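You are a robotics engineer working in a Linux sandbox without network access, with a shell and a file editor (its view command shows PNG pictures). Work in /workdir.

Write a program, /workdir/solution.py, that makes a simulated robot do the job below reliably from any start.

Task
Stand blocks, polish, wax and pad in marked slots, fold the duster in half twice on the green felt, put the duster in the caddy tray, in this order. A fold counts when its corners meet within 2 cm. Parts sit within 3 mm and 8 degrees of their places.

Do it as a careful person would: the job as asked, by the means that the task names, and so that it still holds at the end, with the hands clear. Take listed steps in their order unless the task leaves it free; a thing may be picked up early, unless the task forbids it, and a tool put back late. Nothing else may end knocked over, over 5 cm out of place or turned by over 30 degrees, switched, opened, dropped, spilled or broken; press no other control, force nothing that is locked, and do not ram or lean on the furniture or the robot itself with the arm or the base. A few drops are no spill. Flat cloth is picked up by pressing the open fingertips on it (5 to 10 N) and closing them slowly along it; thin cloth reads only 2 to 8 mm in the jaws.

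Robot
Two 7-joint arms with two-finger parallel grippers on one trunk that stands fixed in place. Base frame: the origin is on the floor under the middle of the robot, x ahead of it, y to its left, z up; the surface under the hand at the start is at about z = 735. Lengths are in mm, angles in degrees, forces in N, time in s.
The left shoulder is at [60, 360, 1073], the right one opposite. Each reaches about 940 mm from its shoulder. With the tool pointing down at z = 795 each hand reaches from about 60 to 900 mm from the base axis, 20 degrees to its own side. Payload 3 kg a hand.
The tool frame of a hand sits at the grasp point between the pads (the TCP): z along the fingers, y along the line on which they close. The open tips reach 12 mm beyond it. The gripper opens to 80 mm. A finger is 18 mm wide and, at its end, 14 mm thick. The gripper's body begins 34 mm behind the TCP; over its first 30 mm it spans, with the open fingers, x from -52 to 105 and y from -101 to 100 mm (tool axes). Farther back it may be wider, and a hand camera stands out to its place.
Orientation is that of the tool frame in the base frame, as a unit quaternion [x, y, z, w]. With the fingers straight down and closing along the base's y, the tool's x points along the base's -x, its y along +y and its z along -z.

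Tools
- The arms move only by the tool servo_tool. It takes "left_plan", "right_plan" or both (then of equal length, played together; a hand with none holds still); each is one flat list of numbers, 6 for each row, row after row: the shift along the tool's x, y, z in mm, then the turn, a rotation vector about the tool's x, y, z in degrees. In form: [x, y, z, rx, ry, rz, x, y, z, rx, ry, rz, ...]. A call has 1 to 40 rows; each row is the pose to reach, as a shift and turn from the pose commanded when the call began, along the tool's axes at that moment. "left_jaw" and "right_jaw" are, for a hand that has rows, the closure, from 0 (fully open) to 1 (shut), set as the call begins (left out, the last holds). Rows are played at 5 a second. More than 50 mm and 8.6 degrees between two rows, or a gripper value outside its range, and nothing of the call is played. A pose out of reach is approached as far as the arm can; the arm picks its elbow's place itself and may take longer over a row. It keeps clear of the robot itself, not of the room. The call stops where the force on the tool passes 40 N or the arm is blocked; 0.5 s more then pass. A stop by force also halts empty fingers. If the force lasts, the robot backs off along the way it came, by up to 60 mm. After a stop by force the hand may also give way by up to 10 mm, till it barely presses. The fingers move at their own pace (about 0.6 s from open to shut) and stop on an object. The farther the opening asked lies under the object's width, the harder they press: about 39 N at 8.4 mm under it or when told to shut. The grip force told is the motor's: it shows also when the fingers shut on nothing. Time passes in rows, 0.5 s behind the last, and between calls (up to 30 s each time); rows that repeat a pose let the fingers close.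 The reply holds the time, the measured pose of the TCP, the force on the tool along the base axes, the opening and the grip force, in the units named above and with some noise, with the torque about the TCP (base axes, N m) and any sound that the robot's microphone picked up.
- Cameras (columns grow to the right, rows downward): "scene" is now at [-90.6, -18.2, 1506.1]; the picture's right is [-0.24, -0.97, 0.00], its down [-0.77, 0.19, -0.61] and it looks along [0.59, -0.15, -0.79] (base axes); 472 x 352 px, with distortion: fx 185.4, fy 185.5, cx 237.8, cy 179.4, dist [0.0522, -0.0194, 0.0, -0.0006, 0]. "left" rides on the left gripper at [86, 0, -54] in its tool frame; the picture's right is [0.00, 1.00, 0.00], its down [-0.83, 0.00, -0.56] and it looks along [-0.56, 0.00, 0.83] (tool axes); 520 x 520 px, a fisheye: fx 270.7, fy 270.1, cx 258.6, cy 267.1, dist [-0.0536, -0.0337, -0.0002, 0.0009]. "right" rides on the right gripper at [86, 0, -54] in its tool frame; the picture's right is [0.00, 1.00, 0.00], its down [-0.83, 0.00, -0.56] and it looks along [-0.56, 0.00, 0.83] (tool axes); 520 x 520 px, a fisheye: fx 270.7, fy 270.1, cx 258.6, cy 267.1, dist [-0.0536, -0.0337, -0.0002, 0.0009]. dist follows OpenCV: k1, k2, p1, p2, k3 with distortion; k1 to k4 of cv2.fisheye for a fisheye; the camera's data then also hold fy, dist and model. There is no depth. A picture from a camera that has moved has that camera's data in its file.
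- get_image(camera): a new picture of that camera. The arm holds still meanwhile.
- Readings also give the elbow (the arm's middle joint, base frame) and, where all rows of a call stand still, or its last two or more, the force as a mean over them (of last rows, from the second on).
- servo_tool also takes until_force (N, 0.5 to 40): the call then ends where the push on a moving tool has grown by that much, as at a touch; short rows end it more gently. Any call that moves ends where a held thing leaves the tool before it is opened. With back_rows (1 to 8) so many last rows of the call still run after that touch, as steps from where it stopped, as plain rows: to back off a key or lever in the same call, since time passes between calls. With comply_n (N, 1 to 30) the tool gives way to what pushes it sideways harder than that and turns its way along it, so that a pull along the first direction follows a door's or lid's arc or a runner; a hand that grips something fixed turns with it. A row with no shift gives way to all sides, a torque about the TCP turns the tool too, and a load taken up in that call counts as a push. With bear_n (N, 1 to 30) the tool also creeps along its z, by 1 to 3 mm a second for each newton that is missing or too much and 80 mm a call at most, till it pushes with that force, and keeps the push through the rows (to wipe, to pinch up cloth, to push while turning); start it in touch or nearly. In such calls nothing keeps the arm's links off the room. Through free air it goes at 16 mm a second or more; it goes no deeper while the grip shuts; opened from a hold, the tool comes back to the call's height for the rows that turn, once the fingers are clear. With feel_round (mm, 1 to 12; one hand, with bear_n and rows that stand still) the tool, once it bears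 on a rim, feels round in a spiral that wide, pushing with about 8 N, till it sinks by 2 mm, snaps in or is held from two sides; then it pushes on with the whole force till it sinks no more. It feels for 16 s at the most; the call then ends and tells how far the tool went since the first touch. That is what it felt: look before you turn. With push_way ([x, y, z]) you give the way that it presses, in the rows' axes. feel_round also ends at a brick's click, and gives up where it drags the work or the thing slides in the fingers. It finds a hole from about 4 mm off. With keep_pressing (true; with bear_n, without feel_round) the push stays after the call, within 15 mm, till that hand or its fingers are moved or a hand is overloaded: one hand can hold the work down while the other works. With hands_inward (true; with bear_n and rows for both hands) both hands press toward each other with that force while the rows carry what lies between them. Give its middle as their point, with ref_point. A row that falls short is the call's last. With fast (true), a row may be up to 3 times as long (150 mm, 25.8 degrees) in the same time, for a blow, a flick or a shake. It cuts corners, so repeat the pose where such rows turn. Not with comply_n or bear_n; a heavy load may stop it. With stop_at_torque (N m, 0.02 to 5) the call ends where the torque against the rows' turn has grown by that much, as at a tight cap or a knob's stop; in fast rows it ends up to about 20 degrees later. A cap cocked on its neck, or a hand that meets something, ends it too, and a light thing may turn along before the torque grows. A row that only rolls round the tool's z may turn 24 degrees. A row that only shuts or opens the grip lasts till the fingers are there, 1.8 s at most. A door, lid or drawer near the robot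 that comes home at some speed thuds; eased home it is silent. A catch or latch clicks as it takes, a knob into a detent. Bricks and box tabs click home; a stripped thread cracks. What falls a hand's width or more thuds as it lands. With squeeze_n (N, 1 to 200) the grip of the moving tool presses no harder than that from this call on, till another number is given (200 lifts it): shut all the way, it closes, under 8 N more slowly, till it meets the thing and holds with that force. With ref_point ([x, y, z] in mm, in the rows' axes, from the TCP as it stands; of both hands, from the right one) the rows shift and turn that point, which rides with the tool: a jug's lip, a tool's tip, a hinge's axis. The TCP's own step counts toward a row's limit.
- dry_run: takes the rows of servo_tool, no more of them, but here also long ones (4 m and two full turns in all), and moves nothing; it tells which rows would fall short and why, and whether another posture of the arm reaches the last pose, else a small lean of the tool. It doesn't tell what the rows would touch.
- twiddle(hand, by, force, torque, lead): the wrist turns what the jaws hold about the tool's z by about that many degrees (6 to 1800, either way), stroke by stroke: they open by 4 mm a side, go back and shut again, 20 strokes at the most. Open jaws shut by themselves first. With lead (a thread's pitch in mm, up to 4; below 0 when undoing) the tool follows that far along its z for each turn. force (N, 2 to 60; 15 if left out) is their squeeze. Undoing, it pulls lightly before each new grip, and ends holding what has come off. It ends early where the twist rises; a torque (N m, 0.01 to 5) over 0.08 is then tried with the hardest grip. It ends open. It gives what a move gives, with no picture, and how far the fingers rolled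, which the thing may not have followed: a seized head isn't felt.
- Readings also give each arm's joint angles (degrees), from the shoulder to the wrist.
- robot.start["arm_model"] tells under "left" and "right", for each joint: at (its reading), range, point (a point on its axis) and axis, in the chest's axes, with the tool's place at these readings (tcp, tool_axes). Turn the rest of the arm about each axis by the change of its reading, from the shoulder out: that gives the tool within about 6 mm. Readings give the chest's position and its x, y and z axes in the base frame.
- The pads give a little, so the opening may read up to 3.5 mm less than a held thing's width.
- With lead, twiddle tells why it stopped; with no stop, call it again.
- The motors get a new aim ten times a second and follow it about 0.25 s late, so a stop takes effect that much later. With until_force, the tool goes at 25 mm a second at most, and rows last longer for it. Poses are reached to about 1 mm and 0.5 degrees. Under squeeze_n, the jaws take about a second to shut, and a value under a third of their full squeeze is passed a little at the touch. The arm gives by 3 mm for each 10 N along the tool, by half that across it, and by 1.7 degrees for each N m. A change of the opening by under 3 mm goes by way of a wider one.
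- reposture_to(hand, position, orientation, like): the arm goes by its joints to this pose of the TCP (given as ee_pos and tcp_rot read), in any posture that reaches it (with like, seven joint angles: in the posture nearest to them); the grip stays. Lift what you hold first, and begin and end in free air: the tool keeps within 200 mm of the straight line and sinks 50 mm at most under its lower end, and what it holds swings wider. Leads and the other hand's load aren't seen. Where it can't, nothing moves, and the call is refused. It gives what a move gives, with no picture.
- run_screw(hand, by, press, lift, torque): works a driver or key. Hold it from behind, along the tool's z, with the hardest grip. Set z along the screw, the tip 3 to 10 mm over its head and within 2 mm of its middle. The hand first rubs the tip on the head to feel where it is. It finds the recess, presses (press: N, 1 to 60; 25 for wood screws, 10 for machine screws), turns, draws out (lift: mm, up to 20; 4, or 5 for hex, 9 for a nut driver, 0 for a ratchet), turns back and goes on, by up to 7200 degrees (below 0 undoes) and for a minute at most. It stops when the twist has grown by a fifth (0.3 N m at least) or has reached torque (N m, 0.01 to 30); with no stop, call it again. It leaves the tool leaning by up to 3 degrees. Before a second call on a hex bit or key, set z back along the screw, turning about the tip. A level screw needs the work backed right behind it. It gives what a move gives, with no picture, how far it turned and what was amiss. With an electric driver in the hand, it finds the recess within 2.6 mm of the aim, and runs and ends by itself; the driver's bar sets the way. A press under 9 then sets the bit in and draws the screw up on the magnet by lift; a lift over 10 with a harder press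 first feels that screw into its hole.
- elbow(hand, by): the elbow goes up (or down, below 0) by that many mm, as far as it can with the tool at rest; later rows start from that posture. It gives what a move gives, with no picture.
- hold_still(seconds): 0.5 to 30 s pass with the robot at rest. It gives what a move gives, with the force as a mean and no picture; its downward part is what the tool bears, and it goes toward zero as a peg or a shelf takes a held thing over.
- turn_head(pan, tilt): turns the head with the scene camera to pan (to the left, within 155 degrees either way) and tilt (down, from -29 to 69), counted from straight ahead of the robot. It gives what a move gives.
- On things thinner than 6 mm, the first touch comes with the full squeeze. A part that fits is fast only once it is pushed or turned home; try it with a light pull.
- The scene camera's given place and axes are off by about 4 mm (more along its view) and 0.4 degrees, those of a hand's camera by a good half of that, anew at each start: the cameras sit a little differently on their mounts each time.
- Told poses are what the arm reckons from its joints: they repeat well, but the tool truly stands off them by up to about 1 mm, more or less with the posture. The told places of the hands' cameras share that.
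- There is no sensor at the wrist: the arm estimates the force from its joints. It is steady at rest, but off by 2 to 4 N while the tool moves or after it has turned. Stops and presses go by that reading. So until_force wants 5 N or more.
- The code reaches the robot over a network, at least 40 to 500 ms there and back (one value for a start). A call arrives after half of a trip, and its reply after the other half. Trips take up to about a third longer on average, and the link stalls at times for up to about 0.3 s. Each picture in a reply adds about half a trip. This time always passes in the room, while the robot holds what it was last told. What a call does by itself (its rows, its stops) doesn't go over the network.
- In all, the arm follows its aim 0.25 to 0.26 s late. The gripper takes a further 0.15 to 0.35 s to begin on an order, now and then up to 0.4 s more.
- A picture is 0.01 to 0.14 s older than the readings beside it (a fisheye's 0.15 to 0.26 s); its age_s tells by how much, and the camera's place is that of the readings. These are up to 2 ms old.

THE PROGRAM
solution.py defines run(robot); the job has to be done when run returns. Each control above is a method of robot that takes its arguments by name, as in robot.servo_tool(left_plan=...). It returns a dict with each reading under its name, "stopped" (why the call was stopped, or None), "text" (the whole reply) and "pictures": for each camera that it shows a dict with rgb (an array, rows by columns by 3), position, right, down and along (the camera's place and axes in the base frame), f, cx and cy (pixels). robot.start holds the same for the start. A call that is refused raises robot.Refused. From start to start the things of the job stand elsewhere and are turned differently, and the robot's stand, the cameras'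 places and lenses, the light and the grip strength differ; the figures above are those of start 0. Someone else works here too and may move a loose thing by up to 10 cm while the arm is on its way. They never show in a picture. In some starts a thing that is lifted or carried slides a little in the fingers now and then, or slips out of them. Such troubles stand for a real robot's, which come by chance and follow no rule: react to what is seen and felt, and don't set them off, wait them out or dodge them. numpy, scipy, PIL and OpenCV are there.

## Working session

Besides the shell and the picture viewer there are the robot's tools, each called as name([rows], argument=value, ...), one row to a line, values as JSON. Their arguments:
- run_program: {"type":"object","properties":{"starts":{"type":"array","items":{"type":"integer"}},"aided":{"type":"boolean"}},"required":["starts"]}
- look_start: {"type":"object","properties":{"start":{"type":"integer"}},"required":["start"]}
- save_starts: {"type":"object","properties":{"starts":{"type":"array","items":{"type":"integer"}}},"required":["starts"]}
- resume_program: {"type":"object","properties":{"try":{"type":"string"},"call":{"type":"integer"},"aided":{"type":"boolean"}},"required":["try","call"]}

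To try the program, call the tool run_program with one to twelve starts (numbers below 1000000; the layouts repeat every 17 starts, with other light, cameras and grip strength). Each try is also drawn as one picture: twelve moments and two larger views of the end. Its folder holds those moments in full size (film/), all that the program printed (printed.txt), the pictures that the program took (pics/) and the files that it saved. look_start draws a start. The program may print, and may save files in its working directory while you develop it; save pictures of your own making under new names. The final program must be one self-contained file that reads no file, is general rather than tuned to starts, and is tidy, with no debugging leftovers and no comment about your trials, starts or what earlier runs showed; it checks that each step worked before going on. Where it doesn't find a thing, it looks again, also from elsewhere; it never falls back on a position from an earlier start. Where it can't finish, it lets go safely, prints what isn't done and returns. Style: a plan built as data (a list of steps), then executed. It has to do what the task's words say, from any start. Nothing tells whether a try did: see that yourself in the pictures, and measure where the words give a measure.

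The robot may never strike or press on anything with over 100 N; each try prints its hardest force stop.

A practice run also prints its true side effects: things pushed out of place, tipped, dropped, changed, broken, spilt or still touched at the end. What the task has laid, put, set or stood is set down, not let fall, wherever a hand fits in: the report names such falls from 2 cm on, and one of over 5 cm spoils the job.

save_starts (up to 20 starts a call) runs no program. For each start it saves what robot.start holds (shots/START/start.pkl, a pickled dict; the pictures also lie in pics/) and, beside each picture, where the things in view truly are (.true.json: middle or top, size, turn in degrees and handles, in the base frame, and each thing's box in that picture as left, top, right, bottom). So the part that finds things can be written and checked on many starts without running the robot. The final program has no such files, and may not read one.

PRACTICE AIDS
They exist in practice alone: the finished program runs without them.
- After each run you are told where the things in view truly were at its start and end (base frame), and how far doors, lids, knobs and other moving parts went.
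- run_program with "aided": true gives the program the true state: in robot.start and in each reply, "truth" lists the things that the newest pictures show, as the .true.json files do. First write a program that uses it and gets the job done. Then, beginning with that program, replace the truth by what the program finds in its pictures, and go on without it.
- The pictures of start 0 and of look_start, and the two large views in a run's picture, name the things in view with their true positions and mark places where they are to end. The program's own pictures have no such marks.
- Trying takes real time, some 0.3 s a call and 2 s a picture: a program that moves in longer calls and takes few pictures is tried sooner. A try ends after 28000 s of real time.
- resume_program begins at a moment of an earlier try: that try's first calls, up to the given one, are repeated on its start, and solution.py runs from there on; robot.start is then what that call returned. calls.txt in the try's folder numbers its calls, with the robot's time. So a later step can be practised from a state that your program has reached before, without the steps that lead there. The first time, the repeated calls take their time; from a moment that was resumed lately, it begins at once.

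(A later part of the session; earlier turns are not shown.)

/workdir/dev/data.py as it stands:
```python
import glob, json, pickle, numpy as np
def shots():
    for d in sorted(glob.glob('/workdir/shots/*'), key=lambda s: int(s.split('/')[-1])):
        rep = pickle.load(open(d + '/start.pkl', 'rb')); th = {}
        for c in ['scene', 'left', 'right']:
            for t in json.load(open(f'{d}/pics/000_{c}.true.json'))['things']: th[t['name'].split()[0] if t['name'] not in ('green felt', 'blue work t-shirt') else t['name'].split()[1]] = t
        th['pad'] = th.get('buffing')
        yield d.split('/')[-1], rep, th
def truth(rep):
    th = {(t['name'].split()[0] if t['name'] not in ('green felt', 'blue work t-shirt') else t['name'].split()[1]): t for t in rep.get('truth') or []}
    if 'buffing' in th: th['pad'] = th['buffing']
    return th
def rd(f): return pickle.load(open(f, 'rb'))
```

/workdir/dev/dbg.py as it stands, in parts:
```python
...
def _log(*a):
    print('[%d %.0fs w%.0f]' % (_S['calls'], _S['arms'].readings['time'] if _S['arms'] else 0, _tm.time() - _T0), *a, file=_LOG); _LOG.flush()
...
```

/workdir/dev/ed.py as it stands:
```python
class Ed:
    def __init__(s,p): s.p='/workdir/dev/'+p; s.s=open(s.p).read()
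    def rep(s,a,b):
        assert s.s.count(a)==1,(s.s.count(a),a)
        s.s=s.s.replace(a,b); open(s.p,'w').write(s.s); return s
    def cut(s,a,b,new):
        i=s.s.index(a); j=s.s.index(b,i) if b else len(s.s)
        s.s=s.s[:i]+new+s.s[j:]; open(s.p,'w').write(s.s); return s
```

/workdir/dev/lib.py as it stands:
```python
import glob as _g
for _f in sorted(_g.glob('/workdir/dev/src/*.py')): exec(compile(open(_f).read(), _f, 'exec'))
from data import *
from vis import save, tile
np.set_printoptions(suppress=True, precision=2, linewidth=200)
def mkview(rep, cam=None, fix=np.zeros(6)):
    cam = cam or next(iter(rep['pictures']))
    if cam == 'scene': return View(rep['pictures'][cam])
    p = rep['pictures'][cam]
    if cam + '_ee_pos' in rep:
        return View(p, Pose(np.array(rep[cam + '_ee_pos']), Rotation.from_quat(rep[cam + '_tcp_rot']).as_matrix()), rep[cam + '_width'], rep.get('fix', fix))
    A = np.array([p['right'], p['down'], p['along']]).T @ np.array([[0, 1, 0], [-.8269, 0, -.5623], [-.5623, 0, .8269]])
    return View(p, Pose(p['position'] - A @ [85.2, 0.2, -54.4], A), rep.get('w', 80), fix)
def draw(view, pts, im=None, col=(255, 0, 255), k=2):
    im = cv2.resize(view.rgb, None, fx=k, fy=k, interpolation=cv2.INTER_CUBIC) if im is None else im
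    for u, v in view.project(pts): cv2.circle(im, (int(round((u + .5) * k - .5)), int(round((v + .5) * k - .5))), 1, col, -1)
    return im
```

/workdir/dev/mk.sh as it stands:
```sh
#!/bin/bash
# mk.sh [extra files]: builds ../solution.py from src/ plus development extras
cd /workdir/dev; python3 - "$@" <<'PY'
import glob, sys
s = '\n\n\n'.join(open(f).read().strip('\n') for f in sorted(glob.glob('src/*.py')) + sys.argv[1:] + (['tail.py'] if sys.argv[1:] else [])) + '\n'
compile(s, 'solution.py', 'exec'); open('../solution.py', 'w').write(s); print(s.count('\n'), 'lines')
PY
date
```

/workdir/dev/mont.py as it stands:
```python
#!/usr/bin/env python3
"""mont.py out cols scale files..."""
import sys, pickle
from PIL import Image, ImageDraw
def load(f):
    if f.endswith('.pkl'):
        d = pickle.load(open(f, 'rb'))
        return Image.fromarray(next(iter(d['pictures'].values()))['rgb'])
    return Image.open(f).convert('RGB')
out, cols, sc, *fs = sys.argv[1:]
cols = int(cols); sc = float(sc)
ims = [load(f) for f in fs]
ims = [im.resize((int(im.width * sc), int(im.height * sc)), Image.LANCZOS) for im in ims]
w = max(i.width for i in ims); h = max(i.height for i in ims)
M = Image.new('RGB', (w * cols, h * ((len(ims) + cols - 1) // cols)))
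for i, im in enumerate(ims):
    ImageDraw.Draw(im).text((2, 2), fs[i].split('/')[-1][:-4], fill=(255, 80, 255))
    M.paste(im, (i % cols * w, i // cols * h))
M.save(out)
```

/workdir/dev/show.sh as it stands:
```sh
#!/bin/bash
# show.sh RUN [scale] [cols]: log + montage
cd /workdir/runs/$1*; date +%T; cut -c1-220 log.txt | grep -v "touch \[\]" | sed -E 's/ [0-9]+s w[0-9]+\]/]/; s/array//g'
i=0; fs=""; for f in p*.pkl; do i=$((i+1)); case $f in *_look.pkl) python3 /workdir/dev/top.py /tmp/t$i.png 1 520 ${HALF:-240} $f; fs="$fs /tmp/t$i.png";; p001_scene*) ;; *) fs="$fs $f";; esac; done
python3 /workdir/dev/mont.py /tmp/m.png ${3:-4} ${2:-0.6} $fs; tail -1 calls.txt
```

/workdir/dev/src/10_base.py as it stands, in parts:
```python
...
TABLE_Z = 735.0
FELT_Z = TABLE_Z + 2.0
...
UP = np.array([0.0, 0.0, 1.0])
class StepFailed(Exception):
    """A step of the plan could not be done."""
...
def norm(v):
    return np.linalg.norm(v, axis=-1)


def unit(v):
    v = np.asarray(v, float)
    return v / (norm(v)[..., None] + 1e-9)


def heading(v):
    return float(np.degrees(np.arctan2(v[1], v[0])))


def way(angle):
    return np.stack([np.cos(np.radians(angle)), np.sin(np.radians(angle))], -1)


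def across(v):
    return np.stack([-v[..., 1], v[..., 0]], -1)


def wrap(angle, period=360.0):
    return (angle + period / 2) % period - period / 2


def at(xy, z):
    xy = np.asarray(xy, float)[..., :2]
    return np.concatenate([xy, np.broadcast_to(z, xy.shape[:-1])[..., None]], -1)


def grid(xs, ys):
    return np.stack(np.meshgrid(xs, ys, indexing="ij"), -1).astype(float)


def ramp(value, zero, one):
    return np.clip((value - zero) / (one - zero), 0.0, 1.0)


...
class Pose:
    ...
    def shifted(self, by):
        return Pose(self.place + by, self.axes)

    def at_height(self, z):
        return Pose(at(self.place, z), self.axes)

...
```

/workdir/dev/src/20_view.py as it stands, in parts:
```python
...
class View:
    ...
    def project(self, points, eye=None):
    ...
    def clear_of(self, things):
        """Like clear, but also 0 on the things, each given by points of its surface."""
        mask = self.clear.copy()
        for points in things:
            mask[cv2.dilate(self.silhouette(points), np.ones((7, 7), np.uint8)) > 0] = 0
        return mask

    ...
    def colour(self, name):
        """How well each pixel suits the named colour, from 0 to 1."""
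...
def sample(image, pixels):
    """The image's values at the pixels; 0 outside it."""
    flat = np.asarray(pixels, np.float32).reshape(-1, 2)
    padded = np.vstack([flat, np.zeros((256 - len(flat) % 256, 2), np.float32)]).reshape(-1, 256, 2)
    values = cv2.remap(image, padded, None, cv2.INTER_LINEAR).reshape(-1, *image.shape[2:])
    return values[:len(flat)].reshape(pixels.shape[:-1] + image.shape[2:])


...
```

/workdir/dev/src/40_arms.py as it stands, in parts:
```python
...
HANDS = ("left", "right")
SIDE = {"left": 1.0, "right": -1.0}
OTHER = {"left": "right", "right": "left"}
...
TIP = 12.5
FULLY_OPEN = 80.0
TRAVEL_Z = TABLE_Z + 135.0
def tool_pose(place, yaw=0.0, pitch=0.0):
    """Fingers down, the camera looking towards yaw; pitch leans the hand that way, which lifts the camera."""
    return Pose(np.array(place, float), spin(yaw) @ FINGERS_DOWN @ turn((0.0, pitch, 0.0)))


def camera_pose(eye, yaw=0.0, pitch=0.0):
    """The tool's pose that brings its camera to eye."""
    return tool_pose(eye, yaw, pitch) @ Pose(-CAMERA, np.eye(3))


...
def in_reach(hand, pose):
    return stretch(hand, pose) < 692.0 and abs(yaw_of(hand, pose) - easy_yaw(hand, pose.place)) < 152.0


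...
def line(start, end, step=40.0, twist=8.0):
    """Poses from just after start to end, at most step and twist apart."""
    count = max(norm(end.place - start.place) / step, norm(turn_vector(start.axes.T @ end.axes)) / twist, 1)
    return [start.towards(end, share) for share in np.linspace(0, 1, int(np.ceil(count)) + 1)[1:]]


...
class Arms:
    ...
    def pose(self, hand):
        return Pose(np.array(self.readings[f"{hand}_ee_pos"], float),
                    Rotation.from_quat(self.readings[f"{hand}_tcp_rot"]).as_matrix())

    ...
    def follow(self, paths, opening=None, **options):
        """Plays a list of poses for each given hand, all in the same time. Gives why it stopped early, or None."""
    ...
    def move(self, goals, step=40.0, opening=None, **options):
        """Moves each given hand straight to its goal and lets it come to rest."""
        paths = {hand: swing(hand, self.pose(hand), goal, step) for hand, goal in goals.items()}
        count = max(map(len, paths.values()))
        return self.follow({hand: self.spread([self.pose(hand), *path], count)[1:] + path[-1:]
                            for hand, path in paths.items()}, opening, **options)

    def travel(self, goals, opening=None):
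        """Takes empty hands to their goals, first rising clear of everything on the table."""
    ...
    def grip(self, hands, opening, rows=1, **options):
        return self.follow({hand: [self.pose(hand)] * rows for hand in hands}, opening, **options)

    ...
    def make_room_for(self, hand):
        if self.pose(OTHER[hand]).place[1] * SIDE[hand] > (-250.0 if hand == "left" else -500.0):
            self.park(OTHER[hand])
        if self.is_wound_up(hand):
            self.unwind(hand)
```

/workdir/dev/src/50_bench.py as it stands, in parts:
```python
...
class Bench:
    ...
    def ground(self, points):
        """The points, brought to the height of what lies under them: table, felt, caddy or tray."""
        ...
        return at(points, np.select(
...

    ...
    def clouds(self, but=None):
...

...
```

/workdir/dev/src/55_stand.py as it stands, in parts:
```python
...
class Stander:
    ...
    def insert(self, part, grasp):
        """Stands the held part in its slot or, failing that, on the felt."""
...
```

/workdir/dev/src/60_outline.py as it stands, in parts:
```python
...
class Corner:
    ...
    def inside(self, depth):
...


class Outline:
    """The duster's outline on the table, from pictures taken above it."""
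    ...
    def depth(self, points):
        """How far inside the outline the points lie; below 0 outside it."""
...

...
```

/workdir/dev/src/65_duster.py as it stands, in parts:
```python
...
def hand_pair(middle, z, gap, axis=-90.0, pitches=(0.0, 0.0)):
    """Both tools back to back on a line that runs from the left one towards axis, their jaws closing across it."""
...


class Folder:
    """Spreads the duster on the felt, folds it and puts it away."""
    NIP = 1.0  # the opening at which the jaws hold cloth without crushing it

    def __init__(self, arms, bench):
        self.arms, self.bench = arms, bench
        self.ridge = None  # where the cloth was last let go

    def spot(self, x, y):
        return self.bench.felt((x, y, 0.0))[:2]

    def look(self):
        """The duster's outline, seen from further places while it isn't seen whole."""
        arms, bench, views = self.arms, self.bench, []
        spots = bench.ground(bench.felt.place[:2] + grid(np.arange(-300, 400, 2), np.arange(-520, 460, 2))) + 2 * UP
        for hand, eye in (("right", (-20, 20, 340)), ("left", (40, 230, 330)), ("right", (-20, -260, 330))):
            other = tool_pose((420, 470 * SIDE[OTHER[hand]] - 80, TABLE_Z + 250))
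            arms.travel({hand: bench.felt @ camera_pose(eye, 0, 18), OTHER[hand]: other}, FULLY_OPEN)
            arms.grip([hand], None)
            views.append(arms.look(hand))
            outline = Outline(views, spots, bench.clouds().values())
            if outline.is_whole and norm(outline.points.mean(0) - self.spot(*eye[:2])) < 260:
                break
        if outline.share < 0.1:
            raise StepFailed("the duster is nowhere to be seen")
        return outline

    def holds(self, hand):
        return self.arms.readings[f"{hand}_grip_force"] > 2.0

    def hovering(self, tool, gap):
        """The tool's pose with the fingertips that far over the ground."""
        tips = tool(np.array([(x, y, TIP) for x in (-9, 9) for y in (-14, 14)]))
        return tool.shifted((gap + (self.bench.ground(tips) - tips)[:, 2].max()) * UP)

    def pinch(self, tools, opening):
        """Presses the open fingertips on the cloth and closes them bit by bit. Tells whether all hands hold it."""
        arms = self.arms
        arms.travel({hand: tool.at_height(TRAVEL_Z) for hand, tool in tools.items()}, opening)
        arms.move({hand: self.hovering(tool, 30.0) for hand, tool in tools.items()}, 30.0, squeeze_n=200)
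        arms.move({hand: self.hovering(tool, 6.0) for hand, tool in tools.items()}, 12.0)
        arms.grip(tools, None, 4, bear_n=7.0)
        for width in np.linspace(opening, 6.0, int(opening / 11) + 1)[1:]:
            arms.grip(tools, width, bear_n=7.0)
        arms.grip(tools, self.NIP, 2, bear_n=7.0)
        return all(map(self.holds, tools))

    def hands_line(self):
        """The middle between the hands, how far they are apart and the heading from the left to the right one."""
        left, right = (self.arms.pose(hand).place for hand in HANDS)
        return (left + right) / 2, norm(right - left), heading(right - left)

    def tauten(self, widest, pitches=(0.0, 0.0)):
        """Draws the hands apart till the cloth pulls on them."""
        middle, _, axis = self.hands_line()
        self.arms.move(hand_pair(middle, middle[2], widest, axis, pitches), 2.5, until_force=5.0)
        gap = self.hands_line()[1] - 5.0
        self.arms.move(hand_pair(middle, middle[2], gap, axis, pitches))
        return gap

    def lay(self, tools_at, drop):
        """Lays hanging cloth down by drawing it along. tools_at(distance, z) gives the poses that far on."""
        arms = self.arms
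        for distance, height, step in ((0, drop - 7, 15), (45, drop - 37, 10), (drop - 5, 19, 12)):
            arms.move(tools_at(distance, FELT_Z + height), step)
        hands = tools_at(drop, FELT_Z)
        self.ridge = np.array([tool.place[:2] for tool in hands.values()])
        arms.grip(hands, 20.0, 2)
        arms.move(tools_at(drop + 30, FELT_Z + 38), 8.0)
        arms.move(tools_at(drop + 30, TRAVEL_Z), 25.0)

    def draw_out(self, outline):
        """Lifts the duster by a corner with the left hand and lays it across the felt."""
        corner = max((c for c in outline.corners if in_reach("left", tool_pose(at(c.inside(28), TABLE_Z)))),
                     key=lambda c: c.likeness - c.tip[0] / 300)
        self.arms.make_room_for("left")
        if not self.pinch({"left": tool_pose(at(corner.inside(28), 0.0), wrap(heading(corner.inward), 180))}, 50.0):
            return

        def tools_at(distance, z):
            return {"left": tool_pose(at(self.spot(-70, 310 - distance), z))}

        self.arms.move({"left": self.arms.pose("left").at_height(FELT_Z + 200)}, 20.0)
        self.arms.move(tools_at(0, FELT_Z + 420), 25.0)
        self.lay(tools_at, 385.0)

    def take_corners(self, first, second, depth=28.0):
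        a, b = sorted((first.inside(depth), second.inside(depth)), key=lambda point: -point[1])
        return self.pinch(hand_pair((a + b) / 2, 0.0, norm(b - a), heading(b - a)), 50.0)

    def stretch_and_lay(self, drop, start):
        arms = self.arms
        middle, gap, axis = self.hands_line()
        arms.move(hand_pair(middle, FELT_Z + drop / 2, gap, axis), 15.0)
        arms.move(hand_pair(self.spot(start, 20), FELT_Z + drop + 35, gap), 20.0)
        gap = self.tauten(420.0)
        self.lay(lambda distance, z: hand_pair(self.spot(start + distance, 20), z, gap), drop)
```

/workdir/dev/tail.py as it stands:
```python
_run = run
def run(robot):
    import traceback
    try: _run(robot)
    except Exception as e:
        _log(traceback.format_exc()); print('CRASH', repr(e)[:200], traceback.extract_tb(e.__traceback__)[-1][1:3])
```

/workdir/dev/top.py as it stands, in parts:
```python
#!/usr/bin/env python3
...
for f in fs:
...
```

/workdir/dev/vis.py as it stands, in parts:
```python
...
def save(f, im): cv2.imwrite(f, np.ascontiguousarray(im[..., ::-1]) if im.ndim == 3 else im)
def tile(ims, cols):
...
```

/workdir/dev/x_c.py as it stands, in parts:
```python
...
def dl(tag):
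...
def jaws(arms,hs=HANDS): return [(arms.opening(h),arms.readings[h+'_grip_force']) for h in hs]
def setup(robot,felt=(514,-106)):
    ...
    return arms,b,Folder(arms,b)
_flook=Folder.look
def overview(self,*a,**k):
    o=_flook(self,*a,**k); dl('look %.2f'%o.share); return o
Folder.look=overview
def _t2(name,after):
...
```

View /tmp/m.png

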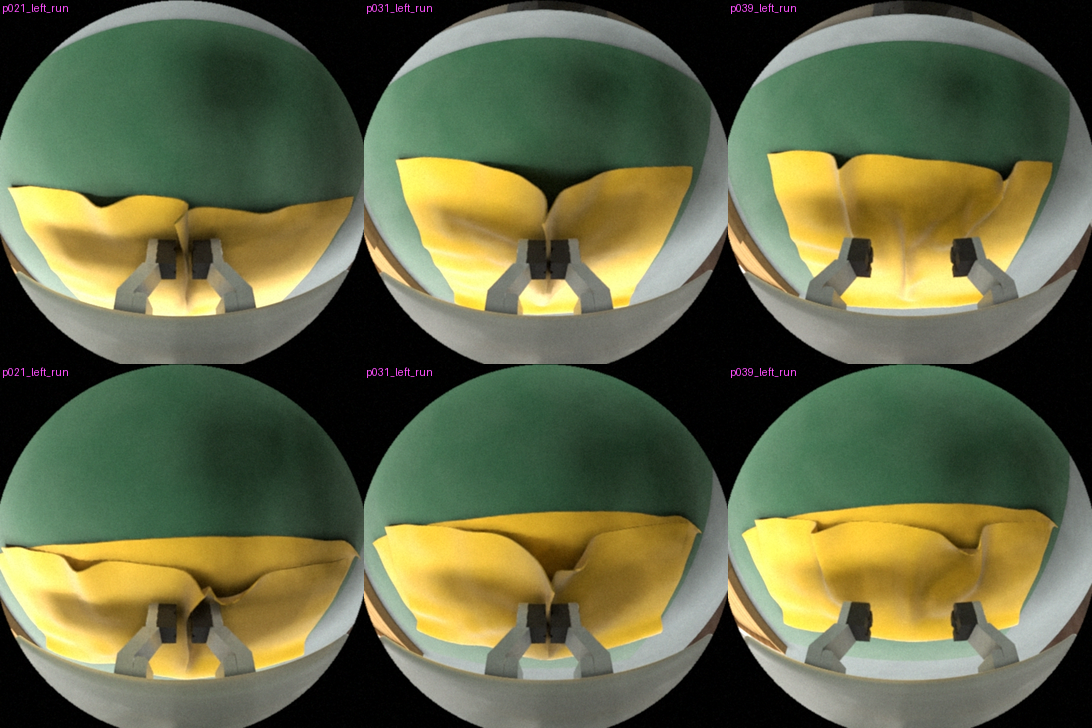

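```bash
cd /workdir; python3 - <<'E'
import sys; sys.path.insert(0,'/workdir/dev')
from lib import *
ims=[]
for f,(x,y,w) in (('035_start1/p039_left_run',(40,190,220)),('036_start1/p021_left_run',(200,220,220)),('034_start1/p006_left_look',(200,200,160)),('034_start1/p049_right_look',(140,200,220))):
    v=mkview(rd(f'/workdir/runs/{f}.pkl')); ims.append(cv2.resize(v.rgb[y:y+w*2//3,x:x+w],(600,400),interpolation=cv2.INTER_CUBIC))
save('/tmp/m.png',tile(ims,2))
E
```

```text
(no output)
```

View /tmp/m.png

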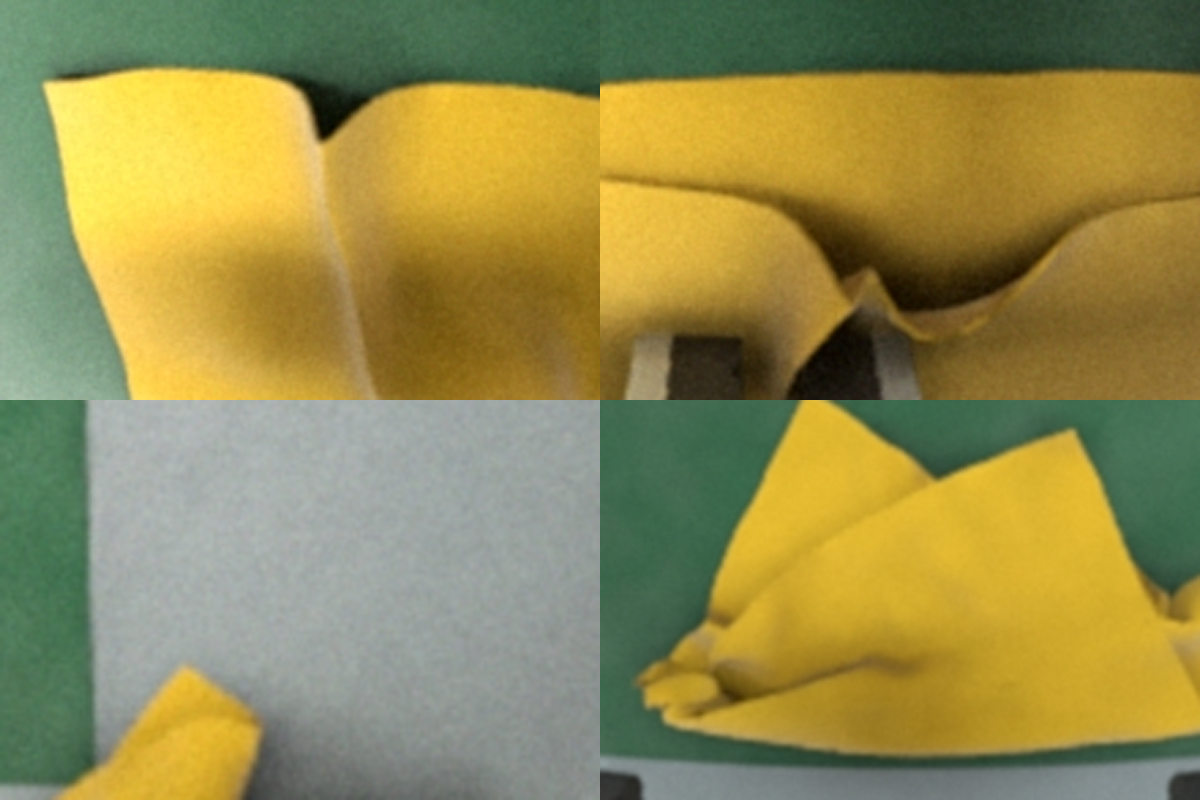

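```bash
cd /workdir/dev; cat > x_e.py <<'E'
def iron(f,h,start,out,span=70,bear=5):
    arms=f.arms; yaw=wrap(heading(out)+90,180)
    tool=tool_pose(at(start,0),yaw); tools={h:tool}
    arms.travel({h:tool.at_height(TRAVEL_Z)},4)
    arms.move({h:f.hovering(tool,30)},30); arms.move({h:f.hovering(tool,6)},12); arms.grip(tools,None,4,bear_n=bear)
    for w in np.linspace(4,span,7)[1:]:
        arms.follow({h:[tool.shifted(at(out,0)*(w-4)/2).at_height(arms.pose(h).place[2])]*2},w,bear_n=bear)
    arms.move({h:arms.pose(h).at_height(800)},20)
def close_looks(arms,h,p,yaws=(0,-80)):
    for y in yaws:
        arms.move({h:tool_pose(at(p,785),y,-25)},40,80); arms.grip([h],None,2); arms.look(h)
def run(robot):
    arms,b,f=setup(robot); h='left'; p=np.array([455,-130.])
    arms.travel({h:tool_pose(at(p,870)),'right':tool_pose((420,-500,1000))},80)
    close_looks(arms,h,p); dl('before')
    out=unit([-1,-.25])
    iron(f,h,p-45*out,out,80); close_looks(arms,h,p); dl('ironed')
    iron(f,h,p-25*out,out,80,10); close_looks(arms,h,p); dl('ironed')
E
./mk.sh dbg.py x_c.py x_e.py; cat > crop.py <<'E'
#!/usr/bin/env python3
"""crop.py cols x y w h outw files"""
import sys; sys.path.insert(0,'/workdir/dev')
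from lib import *
cols,x,y,w,h,ow=map(int,sys.argv[1:7]); ims=[]
for f in sys.argv[7:]:
    im=cv2.resize(mkview(rd(f)).rgb[y:y+h,x:x+w],(ow,ow*h//w),interpolation=cv2.INTER_CUBIC); cv2.putText(im,f.split('/')[-1][1:4],(2,12),0,.45,(255,255,255)); ims.append(im)
save('/tmp/m.png',tile(ims,cols))
E
```

```text
1714 lines
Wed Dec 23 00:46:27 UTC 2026
```

resume_program(try="034_start1", call=280, aided=true)

```text
start 1: the program ran to its end; ended at 673 s after 43 calls; force stops 0; side effects: none; picture: runs/037_start1/film.png
truly, at the start (base frame, mm): purple sanding block middle [453.0, 259.0, 765.0], turned 79.0 degrees; red sanding block middle [464.0, 142.0, 765.0], turned 8.0 degrees; orange sanding block middle [413.0, -77.0, 767.0], turned -95.0 degrees; green sanding block middle [396.0, 45.0, 767.0], turned -146.0 degrees; blue sanding block middle [422.0, -21.0, 767.0], turned 113.0 degrees; polish bottle middle [375.0, 228.0, 782.0], turned 15.0 degrees; wax tin middle [539.0, 147.0, 762.0], turned 169.0 degrees; buffing pad middle [395.0, 139.0, 773.0], turned -69.0 degrees; duster middle [753.0, 128.0, 753.0], its own corners [[717.0, 229.0, 738.0], [801.0, 218.0, 747.0], [753.0, 29.0, 736.0], [654.0, 111.0, 736.0]], 25% lying open; green felt top [514.0, -106.0, 737.0], turned 90.0 degrees; caddy tray top [626.0, -436.0, 741.0], turned -90.0 degrees; finishing caddy middle [542.0, -436.0, 752.0], turned -90.0 degrees
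truly, at the end (base frame, mm): purple sanding block middle [392.0, -342.0, 773.0], turned 90.0 degrees; red sanding block middle [392.0, -389.0, 773.0], turned -90.0 degrees; orange sanding block middle [392.0, -436.0, 773.0], turned -90.0 degrees; green sanding block middle [392.0, -483.0, 773.0], turned -90.0 degrees; blue sanding block middle [392.0, -530.0, 773.0], turned 90.0 degrees; polish bottle middle [471.0, -358.0, 790.0], turned 12.0 degrees; wax tin middle [471.0, -436.0, 770.0], turned 169.0 degrees; buffing pad middle [472.0, -514.0, 781.0], turned -77.0 degrees; duster middle [490.0, -92.0, 745.0], its own corners [[565.0, -58.0, 738.0], [462.0, 8.0, 738.0], [551.0, -249.0, 755.0], [367.0, -122.0, 738.0]], 43% lying open; green felt top [514.0, -106.0, 737.0], turned 90.0 degrees; caddy tray top [626.0, -436.0, 741.0], turned -90.0 degrees; finishing caddy middle [542.0, -436.0, 752.0], turned -90.0 degrees; blue work t-shirt middle [479.0, -848.0, 785.0], its own corners (two of the hem, then the upper outer ends) [[436.0, -947.0, 741.0], [455.0, -915.0, 740.0], [519.0, -945.0, 769.0], [505.0, -945.0, 743.0]], the middle of its top edge [501.0, -790.0, 818.0], 12% lying open; washing basket middle [485.0, -845.0, 777.0], turned -180.0 degrees
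truly, parts that move: door lever turns from 0 (shut) to 40 (open) degrees: -0 at the start, -0 to -0 on the way, -0 at the end
```

```bash
cd /workdir; cut -c1-150 runs/037*/log.txt | sed -E 's/ [0-9]+s w[0-9]+\]/]/'; python3 dev/crop.py 2 130 150 260 180 480 runs/037*/p*.pkl
```

```text
[7] before open 0.45 top 769.0 [[636,-29,738],[565,47,738],[652,-221,759],[442,-125,738]] 01:104 02:193 12:282 03:216 13:211 23:231
[25] ironed open 0.45 top 769.0 [[598,-46,738],[510,21,738],[593,-241,758],[389,-125,738]] 01:110 02:196 12:275 03:223 13:189 23:235
[43] ironed open 0.43 top 769.0 [[565,-58,738],[462,8,738],[551,-249,755],[367,-122,738]] 01:122 02:192 12:272 03:208 13:161 23:224
```

View /tmp/m.png

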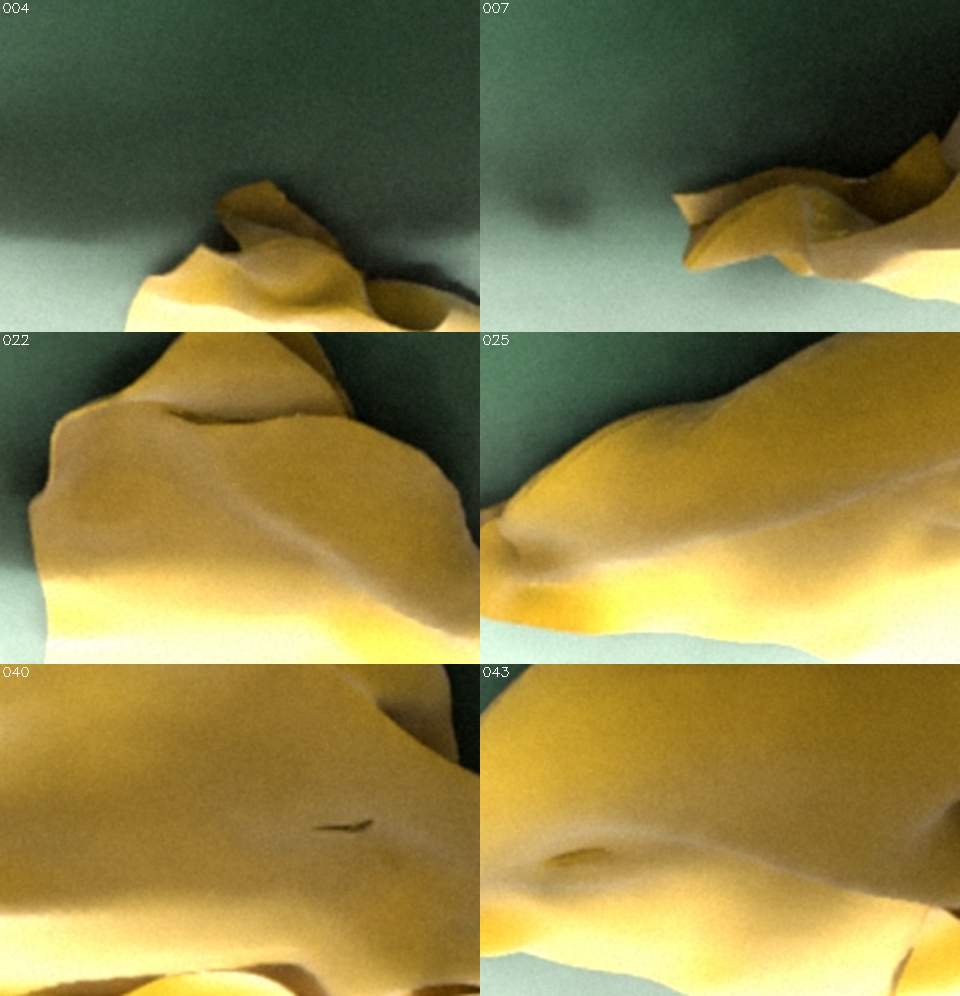

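```bash
cd /workdir/dev
python3 - <<'E'
from ed import Ed
e=Ed('src/65_duster.py')
s=open('src/65_duster.py').read()
s=s[:s.index('class Folder')]+'''class Folder:
    """Spreads the duster on the felt, folds it and puts it away."""
    NIP = 1.7  # the opening at which the jaws hold cloth without crushing it

    def __init__(self, arms, bench):
        self.arms, self.bench = arms, bench

    def spot(self, x, y):
        return self.bench.felt((x, y, 0.0))[:2]

    def outline(self, views):
        bench = self.bench
        spots = bench.ground(bench.felt.place[:2] + grid(np.arange(-300, 400, 2), np.arange(-520, 460, 2)))
        return Outline(views, spots + 2 * UP, bench.clouds().values())

    def view_from(self, hand, eye, pitch=12.0):
        self.arms.travel({hand: self.bench.felt @ camera_pose(eye, 0, pitch)}, FULLY_OPEN)
        return self.arms.look(hand)

    def look(self):
        """The duster's outline, seen from further places while it isn't seen whole."""
        views = []
        for hand, eye in (("right", (-10, 20, 340)), ("left", (150, 230, 330)), ("right", (20, -260, 330))):
            self.arms.travel({OTHER[hand]: tool_pose((420, 470 * SIDE[OTHER[hand]] - 80, TABLE_Z + 250))})
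            views.append(self.view_from(hand, eye))
            outline = self.outline(views)
            if outline.is_whole and norm(outline.points.mean(0) - self.spot(*eye[:2])) < 200:
                break
        if outline.share < 0.1:
            raise StepFailed("the duster is nowhere to be seen")
        return outline

    def holds(self, hand):
        return self.arms.readings[f"{hand}_grip_force"] > 1.0

    def hovering(self, tool, gap):
        """The tool's pose with the fingertips that far over the ground."""
        tips = tool(np.array([(x, y, TIP) for x in (-9, 9) for y in (-14, 14)]))
        return tool.shifted((gap + (self.bench.ground(tips) - tips)[:, 2].max()) * UP)

    def pinch(self, tools, opening):
        """Presses the open fingertips on the cloth and closes them bit by bit. Tells whether all hands hold it."""
        arms = self.arms
        arms.travel({hand: tool.at_height(TRAVEL_Z) for hand, tool in tools.items()}, opening)
        arms.move({hand: self.hovering(tool, 30.0) for hand, tool in tools.items()}, 30.0, squeeze_n=200)
        arms.move({hand: self.hovering(tool, 6.0) for hand, tool in tools.items()}, 12.0)
        arms.grip(tools, None, 4, bear_n=6.0)
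        for width in np.linspace(opening, 10.0, int(opening / 11) + 1)[1:]:
            arms.grip(tools, width, bear_n=6.0)
        arms.grip(tools, self.NIP, 6, squeeze_n=5.0)
        return all(map(self.holds, tools))

    def release(self, hands, onward=(0.0, 0.0)):
        arms = self.arms
        arms.grip(hands, 20.0, squeeze_n=200)
        aside = {hand: arms.pose(hand).shifted(at(onward, 19.0)) for hand in hands}
        arms.follow({hand: line(arms.pose(hand), tool, 8.0) + line(tool, tool.at_height(TRAVEL_Z), 25.0)
                     for hand, tool in aside.items()})

    def hands_line(self):
        """The middle between the hands, how far they are apart and the heading from the left to the right one."""
        left, right = (self.arms.pose(hand).place for hand in HANDS)
        return (left + right) / 2, norm(right - left), heading(right - left)

    def tauten(self, widest, pitches=(0.0, 0.0)):
        """Draws the hands apart till the cloth pulls on them."""
        middle, _, axis = self.hands_line()
        self.arms.move(hand_pair(middle, middle[2], widest, axis, pitches), 2.5, until_force=5.0)
        gap = self.hands_line()[1] - 5.0
        self.arms.move(hand_pair(middle, middle[2], gap, axis, pitches))
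        return gap

    def lay(self, tools_at, drop):
        """Lays hanging cloth down by drawing it along. tools_at(distance, z) gives the poses that far on."""
        for distance, height, step in ((0, drop - 7, 15), (45, drop - 37, 10), (drop - 5, 19, 12)):
            self.arms.move(tools_at(distance, FELT_Z + height), step)

    def draw_out(self, outline):
        """Lifts the duster by a corner with the left hand and lays it across the felt, still holding it."""
        corner = max((c for c in outline.corners if in_reach("left", tool_pose(at(c.inside(40), TABLE_Z)))),
                     key=lambda c: c.likeness - c.tip[0] / 300)
        self.arms.make_room_for("left")
        if not self.pinch({"left": tool_pose(at(corner.inside(38), 0.0), wrap(heading(corner.inward), 180))}, 38.0):
            return False

        def tools_at(distance, z):
            return {"left": tool_pose(at(self.spot(-50, distance - 60), z), -90.0)}

        self.arms.move({"left": self.arms.pose("left").at_height(FELT_Z + 200)}, 20.0)
        self.arms.move(tools_at(0, FELT_Z + 410), 25.0)
        self.lay(tools_at, 375.0)
        return self.holds("left")

    def next_corner(self, outline, held):
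        """The likeliest of the cloth's own corners, best one that shares an edge with the held one."""
        def merit(corner):
            distance = norm(corner.tip - held)
            edge = outline.depth(np.linspace(corner.tip, held, 20)[:12])
            return (corner.likeness + ramp(abs(edge).mean(), 35, 15) * ramp(abs(distance - 270), 60, 25)
                    + 2 * ramp(distance, 120, 240) + distance / 600)

        return max(outline.corners, key=merit)

    def stretch_out(self, hand, corner):
        """Takes a second corner, lifts the cloth taut between both hands and lays it down on the felt."""
        arms, place = self.arms, corner.inside(42.0)
        towards = heading(arms.pose(OTHER[hand]).place[:2] - place)
        if not self.pinch({hand: tool_pose(at(place, 0.0), towards)}, 40.0):
            return False
        middle, gap, axis = self.hands_line()
        arms.move(hand_pair(middle, FELT_Z + 150, gap, axis), 15.0)
        arms.move(hand_pair(self.spot(-140, 25), FELT_Z + 310, gap), 20.0)
        gap = self.tauten(370.0)
        self.lay(lambda distance, z: hand_pair(self.spot(distance - 140, 25), z, gap), 270.0)
        return True

    def spread(self):
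        outline, holder = self.look(), None
        for _ in range(4):
            if holder is None:
                holder = "left" if self.draw_out(outline) else None
                if not holder:
                    self.release(["left"])
            else:
                if self.stretch_out(OTHER[holder], self.next_corner(outline, self.arms.pose(holder).place[:2])):
                    holder = OTHER[holder]
                self.release([OTHER[holder]], (30, 0))
            outline = self.outline([self.view_from(OTHER[holder], (-70, 25 - 70 * SIDE[holder], 330), 18)]) if holder else self.look()
            if outline.share > 0.75:
                break
        self.release([holder], (30, 0))
'''
open('src/65_duster.py','w').write(s)
s=open('x_c.py').read()
s=s.replace("_flook=Folder.look","_flook=Folder.outline").replace("Folder.look=overview","Folder.outline=overview").replace("dl('look %.2f'%o.share); return o","dl('look %.2f'%o.share); o.share>.1 and _log('  ',' '.join('(%d,%d)a%d/%.1f'%(*c.tip,c.angle,c.likeness) for c in o.corners)); return o")
s+="_t2('lay',lambda s,*a:jaws(s.arms))\n"
open('x_c.py','w').write(s)
E
cat > x_e.py <<'E'
def run(robot):
    arms,b,f=setup(robot)
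    f.spread(); f.look()
E
sed -i 's/\*_look.pkl/*_view_from.pkl/' show.sh; ./mk.sh dbg.py x_c.py x_e.py
```

```text
1734 lines
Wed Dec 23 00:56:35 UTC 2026
```

resume_program(try="010_start1", call=209, aided=true)

```text
start 1: the program ran to its end; ended at 580 s after 64 calls; force stops 0; side effects: none; picture: runs/038_start1/film.png
truly, at the start (base frame, mm): purple sanding block middle [453.0, 259.0, 765.0], turned 79.0 degrees; red sanding block middle [464.0, 142.0, 765.0], turned 8.0 degrees; orange sanding block middle [413.0, -77.0, 767.0], turned -95.0 degrees; green sanding block middle [396.0, 45.0, 767.0], turned -146.0 degrees; blue sanding block middle [422.0, -21.0, 767.0], turned 113.0 degrees; polish bottle middle [375.0, 228.0, 782.0], turned 15.0 degrees; wax tin middle [539.0, 147.0, 762.0], turned 169.0 degrees; buffing pad middle [395.0, 139.0, 773.0], turned -69.0 degrees; duster middle [753.0, 128.0, 753.0], its own corners [[717.0, 229.0, 738.0], [801.0, 218.0, 747.0], [753.0, 29.0, 736.0], [654.0, 111.0, 736.0]], 25% lying open; green felt top [514.0, -106.0, 737.0], turned 90.0 degrees; caddy tray top [626.0, -436.0, 741.0], turned -90.0 degrees; finishing caddy middle [542.0, -436.0, 752.0], turned -90.0 degrees
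truly, at the end (base frame, mm): purple sanding block middle [392.0, -342.0, 773.0], turned 90.0 degrees; red sanding block middle [392.0, -389.0, 773.0], turned -90.0 degrees; orange sanding block middle [392.0, -436.0, 773.0], turned -90.0 degrees; green sanding block middle [392.0, -483.0, 773.0], turned -90.0 degrees; blue sanding block middle [392.0, -530.0, 773.0], turned 90.0 degrees; polish bottle middle [471.0, -358.0, 790.0], turned 12.0 degrees; wax tin middle [471.0, -436.0, 770.0], turned 169.0 degrees; buffing pad middle [472.0, -514.0, 781.0], turned -77.0 degrees; duster middle [541.0, -84.0, 739.0], its own corners [[419.0, -242.0, 738.0], [592.0, -212.0, 740.0], [623.0, 77.0, 742.0], [388.0, 47.0, 738.0]], 82% lying open; green felt top [514.0, -106.0, 737.0], turned 90.0 degrees; caddy tray top [626.0, -436.0, 741.0], turned -90.0 degrees; finishing caddy middle [542.0, -436.0, 752.0], turned -90.0 degrees
truly, parts that move: door lever turns from 0 (shut) to 40 (open) degrees: -0 at the start, -0 to -0 on the way, -0 at the end
```

```bash
cd /workdir; HALF=260 dev/show.sh 038 0.7 3
```

```text
01:04:29
[3] look 0.15 open 0.25 top 800.0 [[717,229,738],[801,218,747],[753,29,736],[654,111,736]] 01:85 02:203 12:195 03:133 13:182 23:128
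[3]    (654,104)a87/0.8 (798,9)a103/0.8 (820,57)a74/0.9 (791,209)a84/1.0 (744,232)a81/0.8 (673,132)a115/0.5
[6] look 0.22 open 0.25 top 800.0 [[717,229,738],[801,218,747],[753,29,736],[654,111,736]] 01:85 02:203 12:195 03:133 13:182 23:128
[6]    (657,110)a75/0.6 (795,8)a94/1.0 (822,116)a129/0.1 (803,210)a49/0.5 (738,215)a103/0.9
[14] pinch True ([(2.0, 37.1)], [([696., 113., 749.])])
[19] lay None [(2.0, 37.0), (79.6, 0.0)]
[21] look 0.37 open 0.39 top 774.0 [[512,25,738],[486,-108,739],[476,87,737],[494,246,745]] 01:135 02:71 12:195 03:221 13:354 23:160
[21]    (486,-109)a101/0.8 (544,-51)a126/0.2 (483,219)a57/0.3 (438,213)a121/0.4 (386,57)a148/0.0
[29]    stop: stopped in row 3 (right hand): the held thing left the tool ['stopped in row 3 (right hand): the held thing left the tool; the commanded pose is now the measured one'] (([505.7, -40.1, 751.3]
[29] pinch True ([(2.0, 2.2)], [([506., -40., 751.])])
[33] tauten 302.90 ([(2.0, 36.7), (2.2, 2.1)], [([ 0.1, -2.4,  1.1]), ([-1.6,  3.5,  2.1])])
[36] lay None [(2.0, 36.6), (2.2, 2.9)]
[40] look 0.42 open 0.47 top 762.0 [[506,-93,738],[619,-284,740],[479,-39,738],[662,110,736]] 01:221 02:60 12:282 03:256 13:396 23:235
[40]    (624,-250)a76/0.9 (660,-142)a118/0.5 (692,86)a106/0.7 (659,105)a106/0.6 (480,-38)a92/1.0
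[48] pinch True ([(2.0, 15.6)], [([523., -49., 750.])])
[52] tauten 253.00 ([(2.0, 15.9), (2.2, 3.4)], [([ 1.5,  1.2, -1.2]), ([-2.8,  0.3, -0.6])])
[55] lay None [(2.0, 15.6), (2.2, 3.5)]
[59] look 0.77 open 0.81 top 757.0 [[419,-242,738],[592,-212,740],[622,75,739],[388,47,738]] 01:175 02:376 12:288 03:290 13:329 23:235
[59]    (419,-245)a94/1.0 (648,-225)a99/0.9 (642,-13)a143/0.0 (618,52)a100/1.0 (387,38)a94/1.0
[64] look 0.80 open 0.82 top 753.0 [[419,-242,738],[592,-212,740],[623,77,742],[388,47,738]] 01:175 02:378 12:290 03:290 13:329 23:236
[64]    (421,-244)a95/1.0 (647,-228)a99/1.0 (648,67)a84/0.6 (388,39)a94/1.0
273 579.6 s get_image
```

View /tmp/m.png

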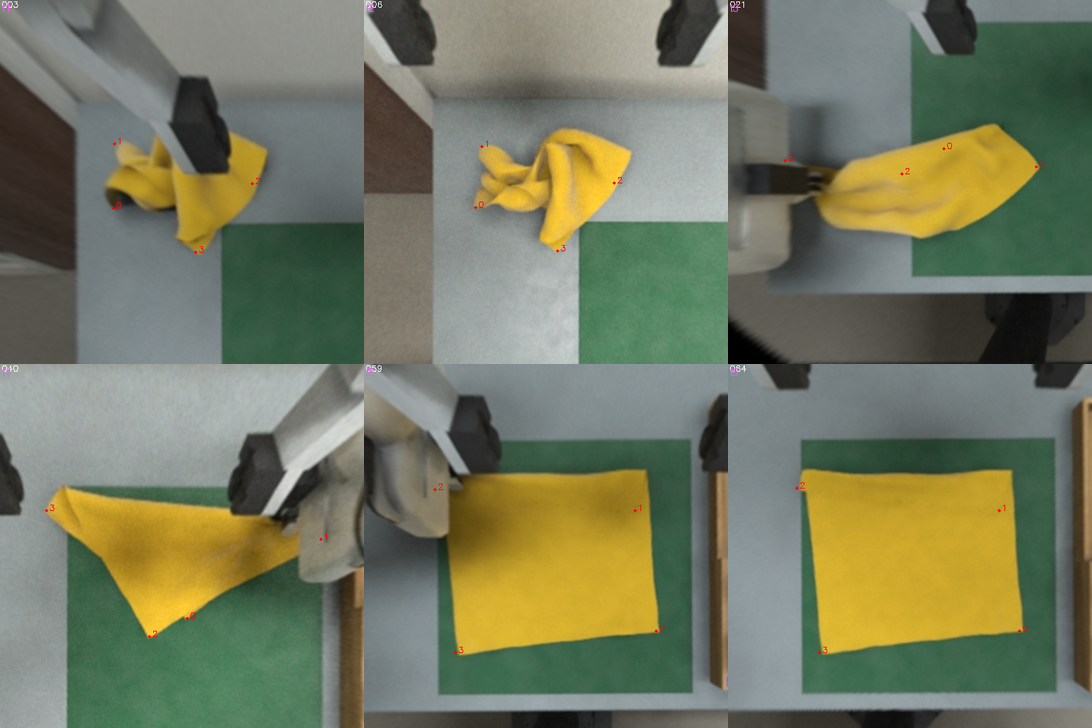

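```bash
cd /workdir/dev; grep measure_caddy ../runs/010_start1/log.txt ../runs/010_start16/log.txt | cut -c1-250; cat > src/60_outline.py <<'E'
# ---------------------------------------------------------------- seeing the duster

DUSTER_SIDE = 290.0


def fit_line(points):
    """A point and the direction, from the first towards the last, of the line that most of the points lie on."""
    weights = np.ones(len(points))
    for scale in (12.0, 6.0, 3.0, 2.0, 2.0):
        middle = np.average(points, 0, weights)
        along = np.linalg.svd((points - middle) * np.sqrt(weights)[:, None], full_matrices=False)[2][0]
        weights = 1 / (1 + ((points - middle) @ across(along) / scale) ** 2) ** 2
    return middle, along * np.sign(along @ (points[-1] - points[0]))


def crossing(first, second):
    (start, along), (other, other_along) = first, second
    return start + along * ((other - start) @ across(other_along)) / (along @ across(other_along) + 1e-9)


@dataclass
class Corner:
    tip: np.ndarray
    inward: np.ndarray
    angle: float
    sharpness: float  # 1 where two straight edges meet in a point

    @property
    def likeness(self):
        """How much it looks like one of the cloth's own corners, from 0 to 1."""
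        return self.sharpness * ramp(self.angle, 135, 100) * ramp(self.angle, -10, 80)

    def inside(self, depth):
        return self.tip + self.inward * depth


class Outline:
    """The duster's outline on the table, from pictures taken above it."""
    CELL = 2.0

    def __init__(self, views, spots, hidden_by=()):
        self.origin = spots[0, 0, :2]
        yellow, warmth = np.full((2, *spots.shape[:2]), np.inf)
        for view in views:
            pixels = view.project(spots)
            unseen = np.where(sample(view.clear_of(hidden_by), pixels) > 0.9, 0.0, np.inf)
            yellow = np.minimum(yellow, sample(view.colour("yellow"), pixels) + unseen)
            warmth = np.minimum(warmth, sample(view.rgb @ np.float32((1, 0, -1)), pixels) + unseen)
        seen = np.isfinite(yellow)
        self.warmth = np.where(seen, warmth, 0.0).astype(np.float32)
        patches, _ = ndimage.label(ndimage.binary_opening(seen & (yellow > 0.5)))
        self.mask = ndimage.binary_fill_holes(patches == 1 + np.bincount(patches.ravel(), minlength=2)[1:].argmax())
        self.points = spots[self.mask][:, :2]
        self.share = len(self.points) * (self.CELL / DUSTER_SIDE) ** 2
        self.is_whole = self.share > 0.1 and (ndimage.binary_dilation(self.mask, iterations=2) & ~seen).sum() < 25

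    @cached_property
    def rim(self):
        """Points round the outline, anticlockwise and 2 mm apart, where the colour is halfway to the ground's."""
        def evened(ring):
            ring = ndimage.gaussian_filter1d(ring, 1.0, axis=0, mode="wrap")
            along = np.r_[0.0, np.cumsum(norm(np.diff(ring, axis=0)))]
            return np.column_stack([np.interp(np.arange(0, along[-1], 2.0), along, values) for values in ring.T])

        contours, _ = cv2.findContours(self.mask.astype(np.uint8), cv2.RETR_EXTERNAL, cv2.CHAIN_APPROX_NONE)
        rim = evened(self.origin + contours[0][:, 0, ::-1] * self.CELL)
        inward = across(unit(np.roll(rim, -3, 0) - np.roll(rim, 3, 0)))
        cuts = self.read(self.warmth, rim[:, None] + np.arange(-5.5, 6.0)[:, None] * inward[:, None])
        ground, cloth = cuts[:, :1], cuts[:, -1:]
        shifts = np.where(cloth[:, 0] > ground[:, 0] + 20, 6.0 - ramp(cuts, ground, cloth + 1e-3).sum(1), 0.0)
        return evened(rim + shifts[:, None] * inward)

    def read(self, plan, points):
        return sample(plan, ((np.asarray(points)[..., :2] - self.origin) / self.CELL)[..., ::-1])

    @cached_property
    def depths(self):
        inside, outside = (ndimage.distance_transform_edt(mask) for mask in (self.mask, ~self.mask))
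        return ((inside - outside) * self.CELL).astype(np.float32)

    def depth(self, points):
        """How far inside the outline the points lie; below 0 outside it."""
        return self.read(self.depths, points)

    def corner_at(self, index):
        edges = [fit_line(np.take(self.rim, index + side * np.arange(4, 24), 0, mode="wrap")) for side in (1, -1)]
        (_, ahead), (_, behind) = edges
        angle, point = (heading(behind) - heading(ahead)) % 360, crossing(*edges)
        blunt = norm(point - self.rim[index]) * np.sin(np.radians(angle / 2))
        return Corner(point if blunt < 4.0 else self.rim[index], way(heading(ahead) + angle / 2), angle, ramp(blunt, 11, 3))

    @cached_property
    def corners(self):
        def angles(reach):
            ahead, behind = (np.roll(self.rim, side * reach, 0) - self.rim for side in (-1, 1))
            return np.degrees(np.arctan2((across(ahead) * behind).sum(1), (ahead * behind).sum(1))) % 360

        blunt = (angles(7) + angles(20)) / 2
        tips = (blunt == ndimage.minimum_filter1d(blunt, 25, mode="wrap")) & (blunt < 148)
        return [self.corner_at(index) for index in np.flatnonzero(tips)]

    def quad(self, facing):
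        """The four corners that span the largest area, anticlockwise from the side that looks most towards facing."""
        def area(corners):
            tips = np.array([corner.tip for corner in corners])
            return (across(tips) * np.roll(tips, -1, 0)).sum()

        corners = max(itertools.combinations_with_replacement(self.corners, 4), key=area)
        first = max(range(4), key=lambda i: across(unit(corners[i].tip - corners[i - 3].tip)) @ way(facing))
        return corners[first:] + corners[:first]
E
cat > t8.py <<'E'
from lib import *
import sys
FIX=np.array(eval(sys.argv[1]))
for f in sys.argv[2:]:
    r=rd(f); r.pop('fix',None); v=mkview(r,fix=FIX if 'right' in f else np.zeros(6))
    o=Outline([v],at(np.array([514,-106])+grid(np.arange(-300,400,2),np.arange(-200,460,2)),739.))
    c=np.array(truth(r)['duster']['own_corners'])
    print(f[-25:],[(k.tip.round(1).tolist(),int(k.angle),round(float(k.likeness),1)) for k in o.corners], c.tolist())
E
```

```text
../runs/010_start1/log.txt:[7 17s w29] measure_caddy () -> True (P([ 508. -104.  737.] [0. 0. 0.]), P([ 541.8 -436.2  769. ] [0.  0.  0.1]), [ 3.6  0.6 -1.9 -0.1  0.   0.3])
../runs/010_start16/log.txt:[7 14s w21] measure_caddy () -> True (P([564. -56. 737.] [0. 0. 0.]), P([ 593.1 -387.4  769. ] [ 0.   0.  -0.5]), [ 0.2 -0.5  3.9 -0.1 -0.1  0.2])
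```

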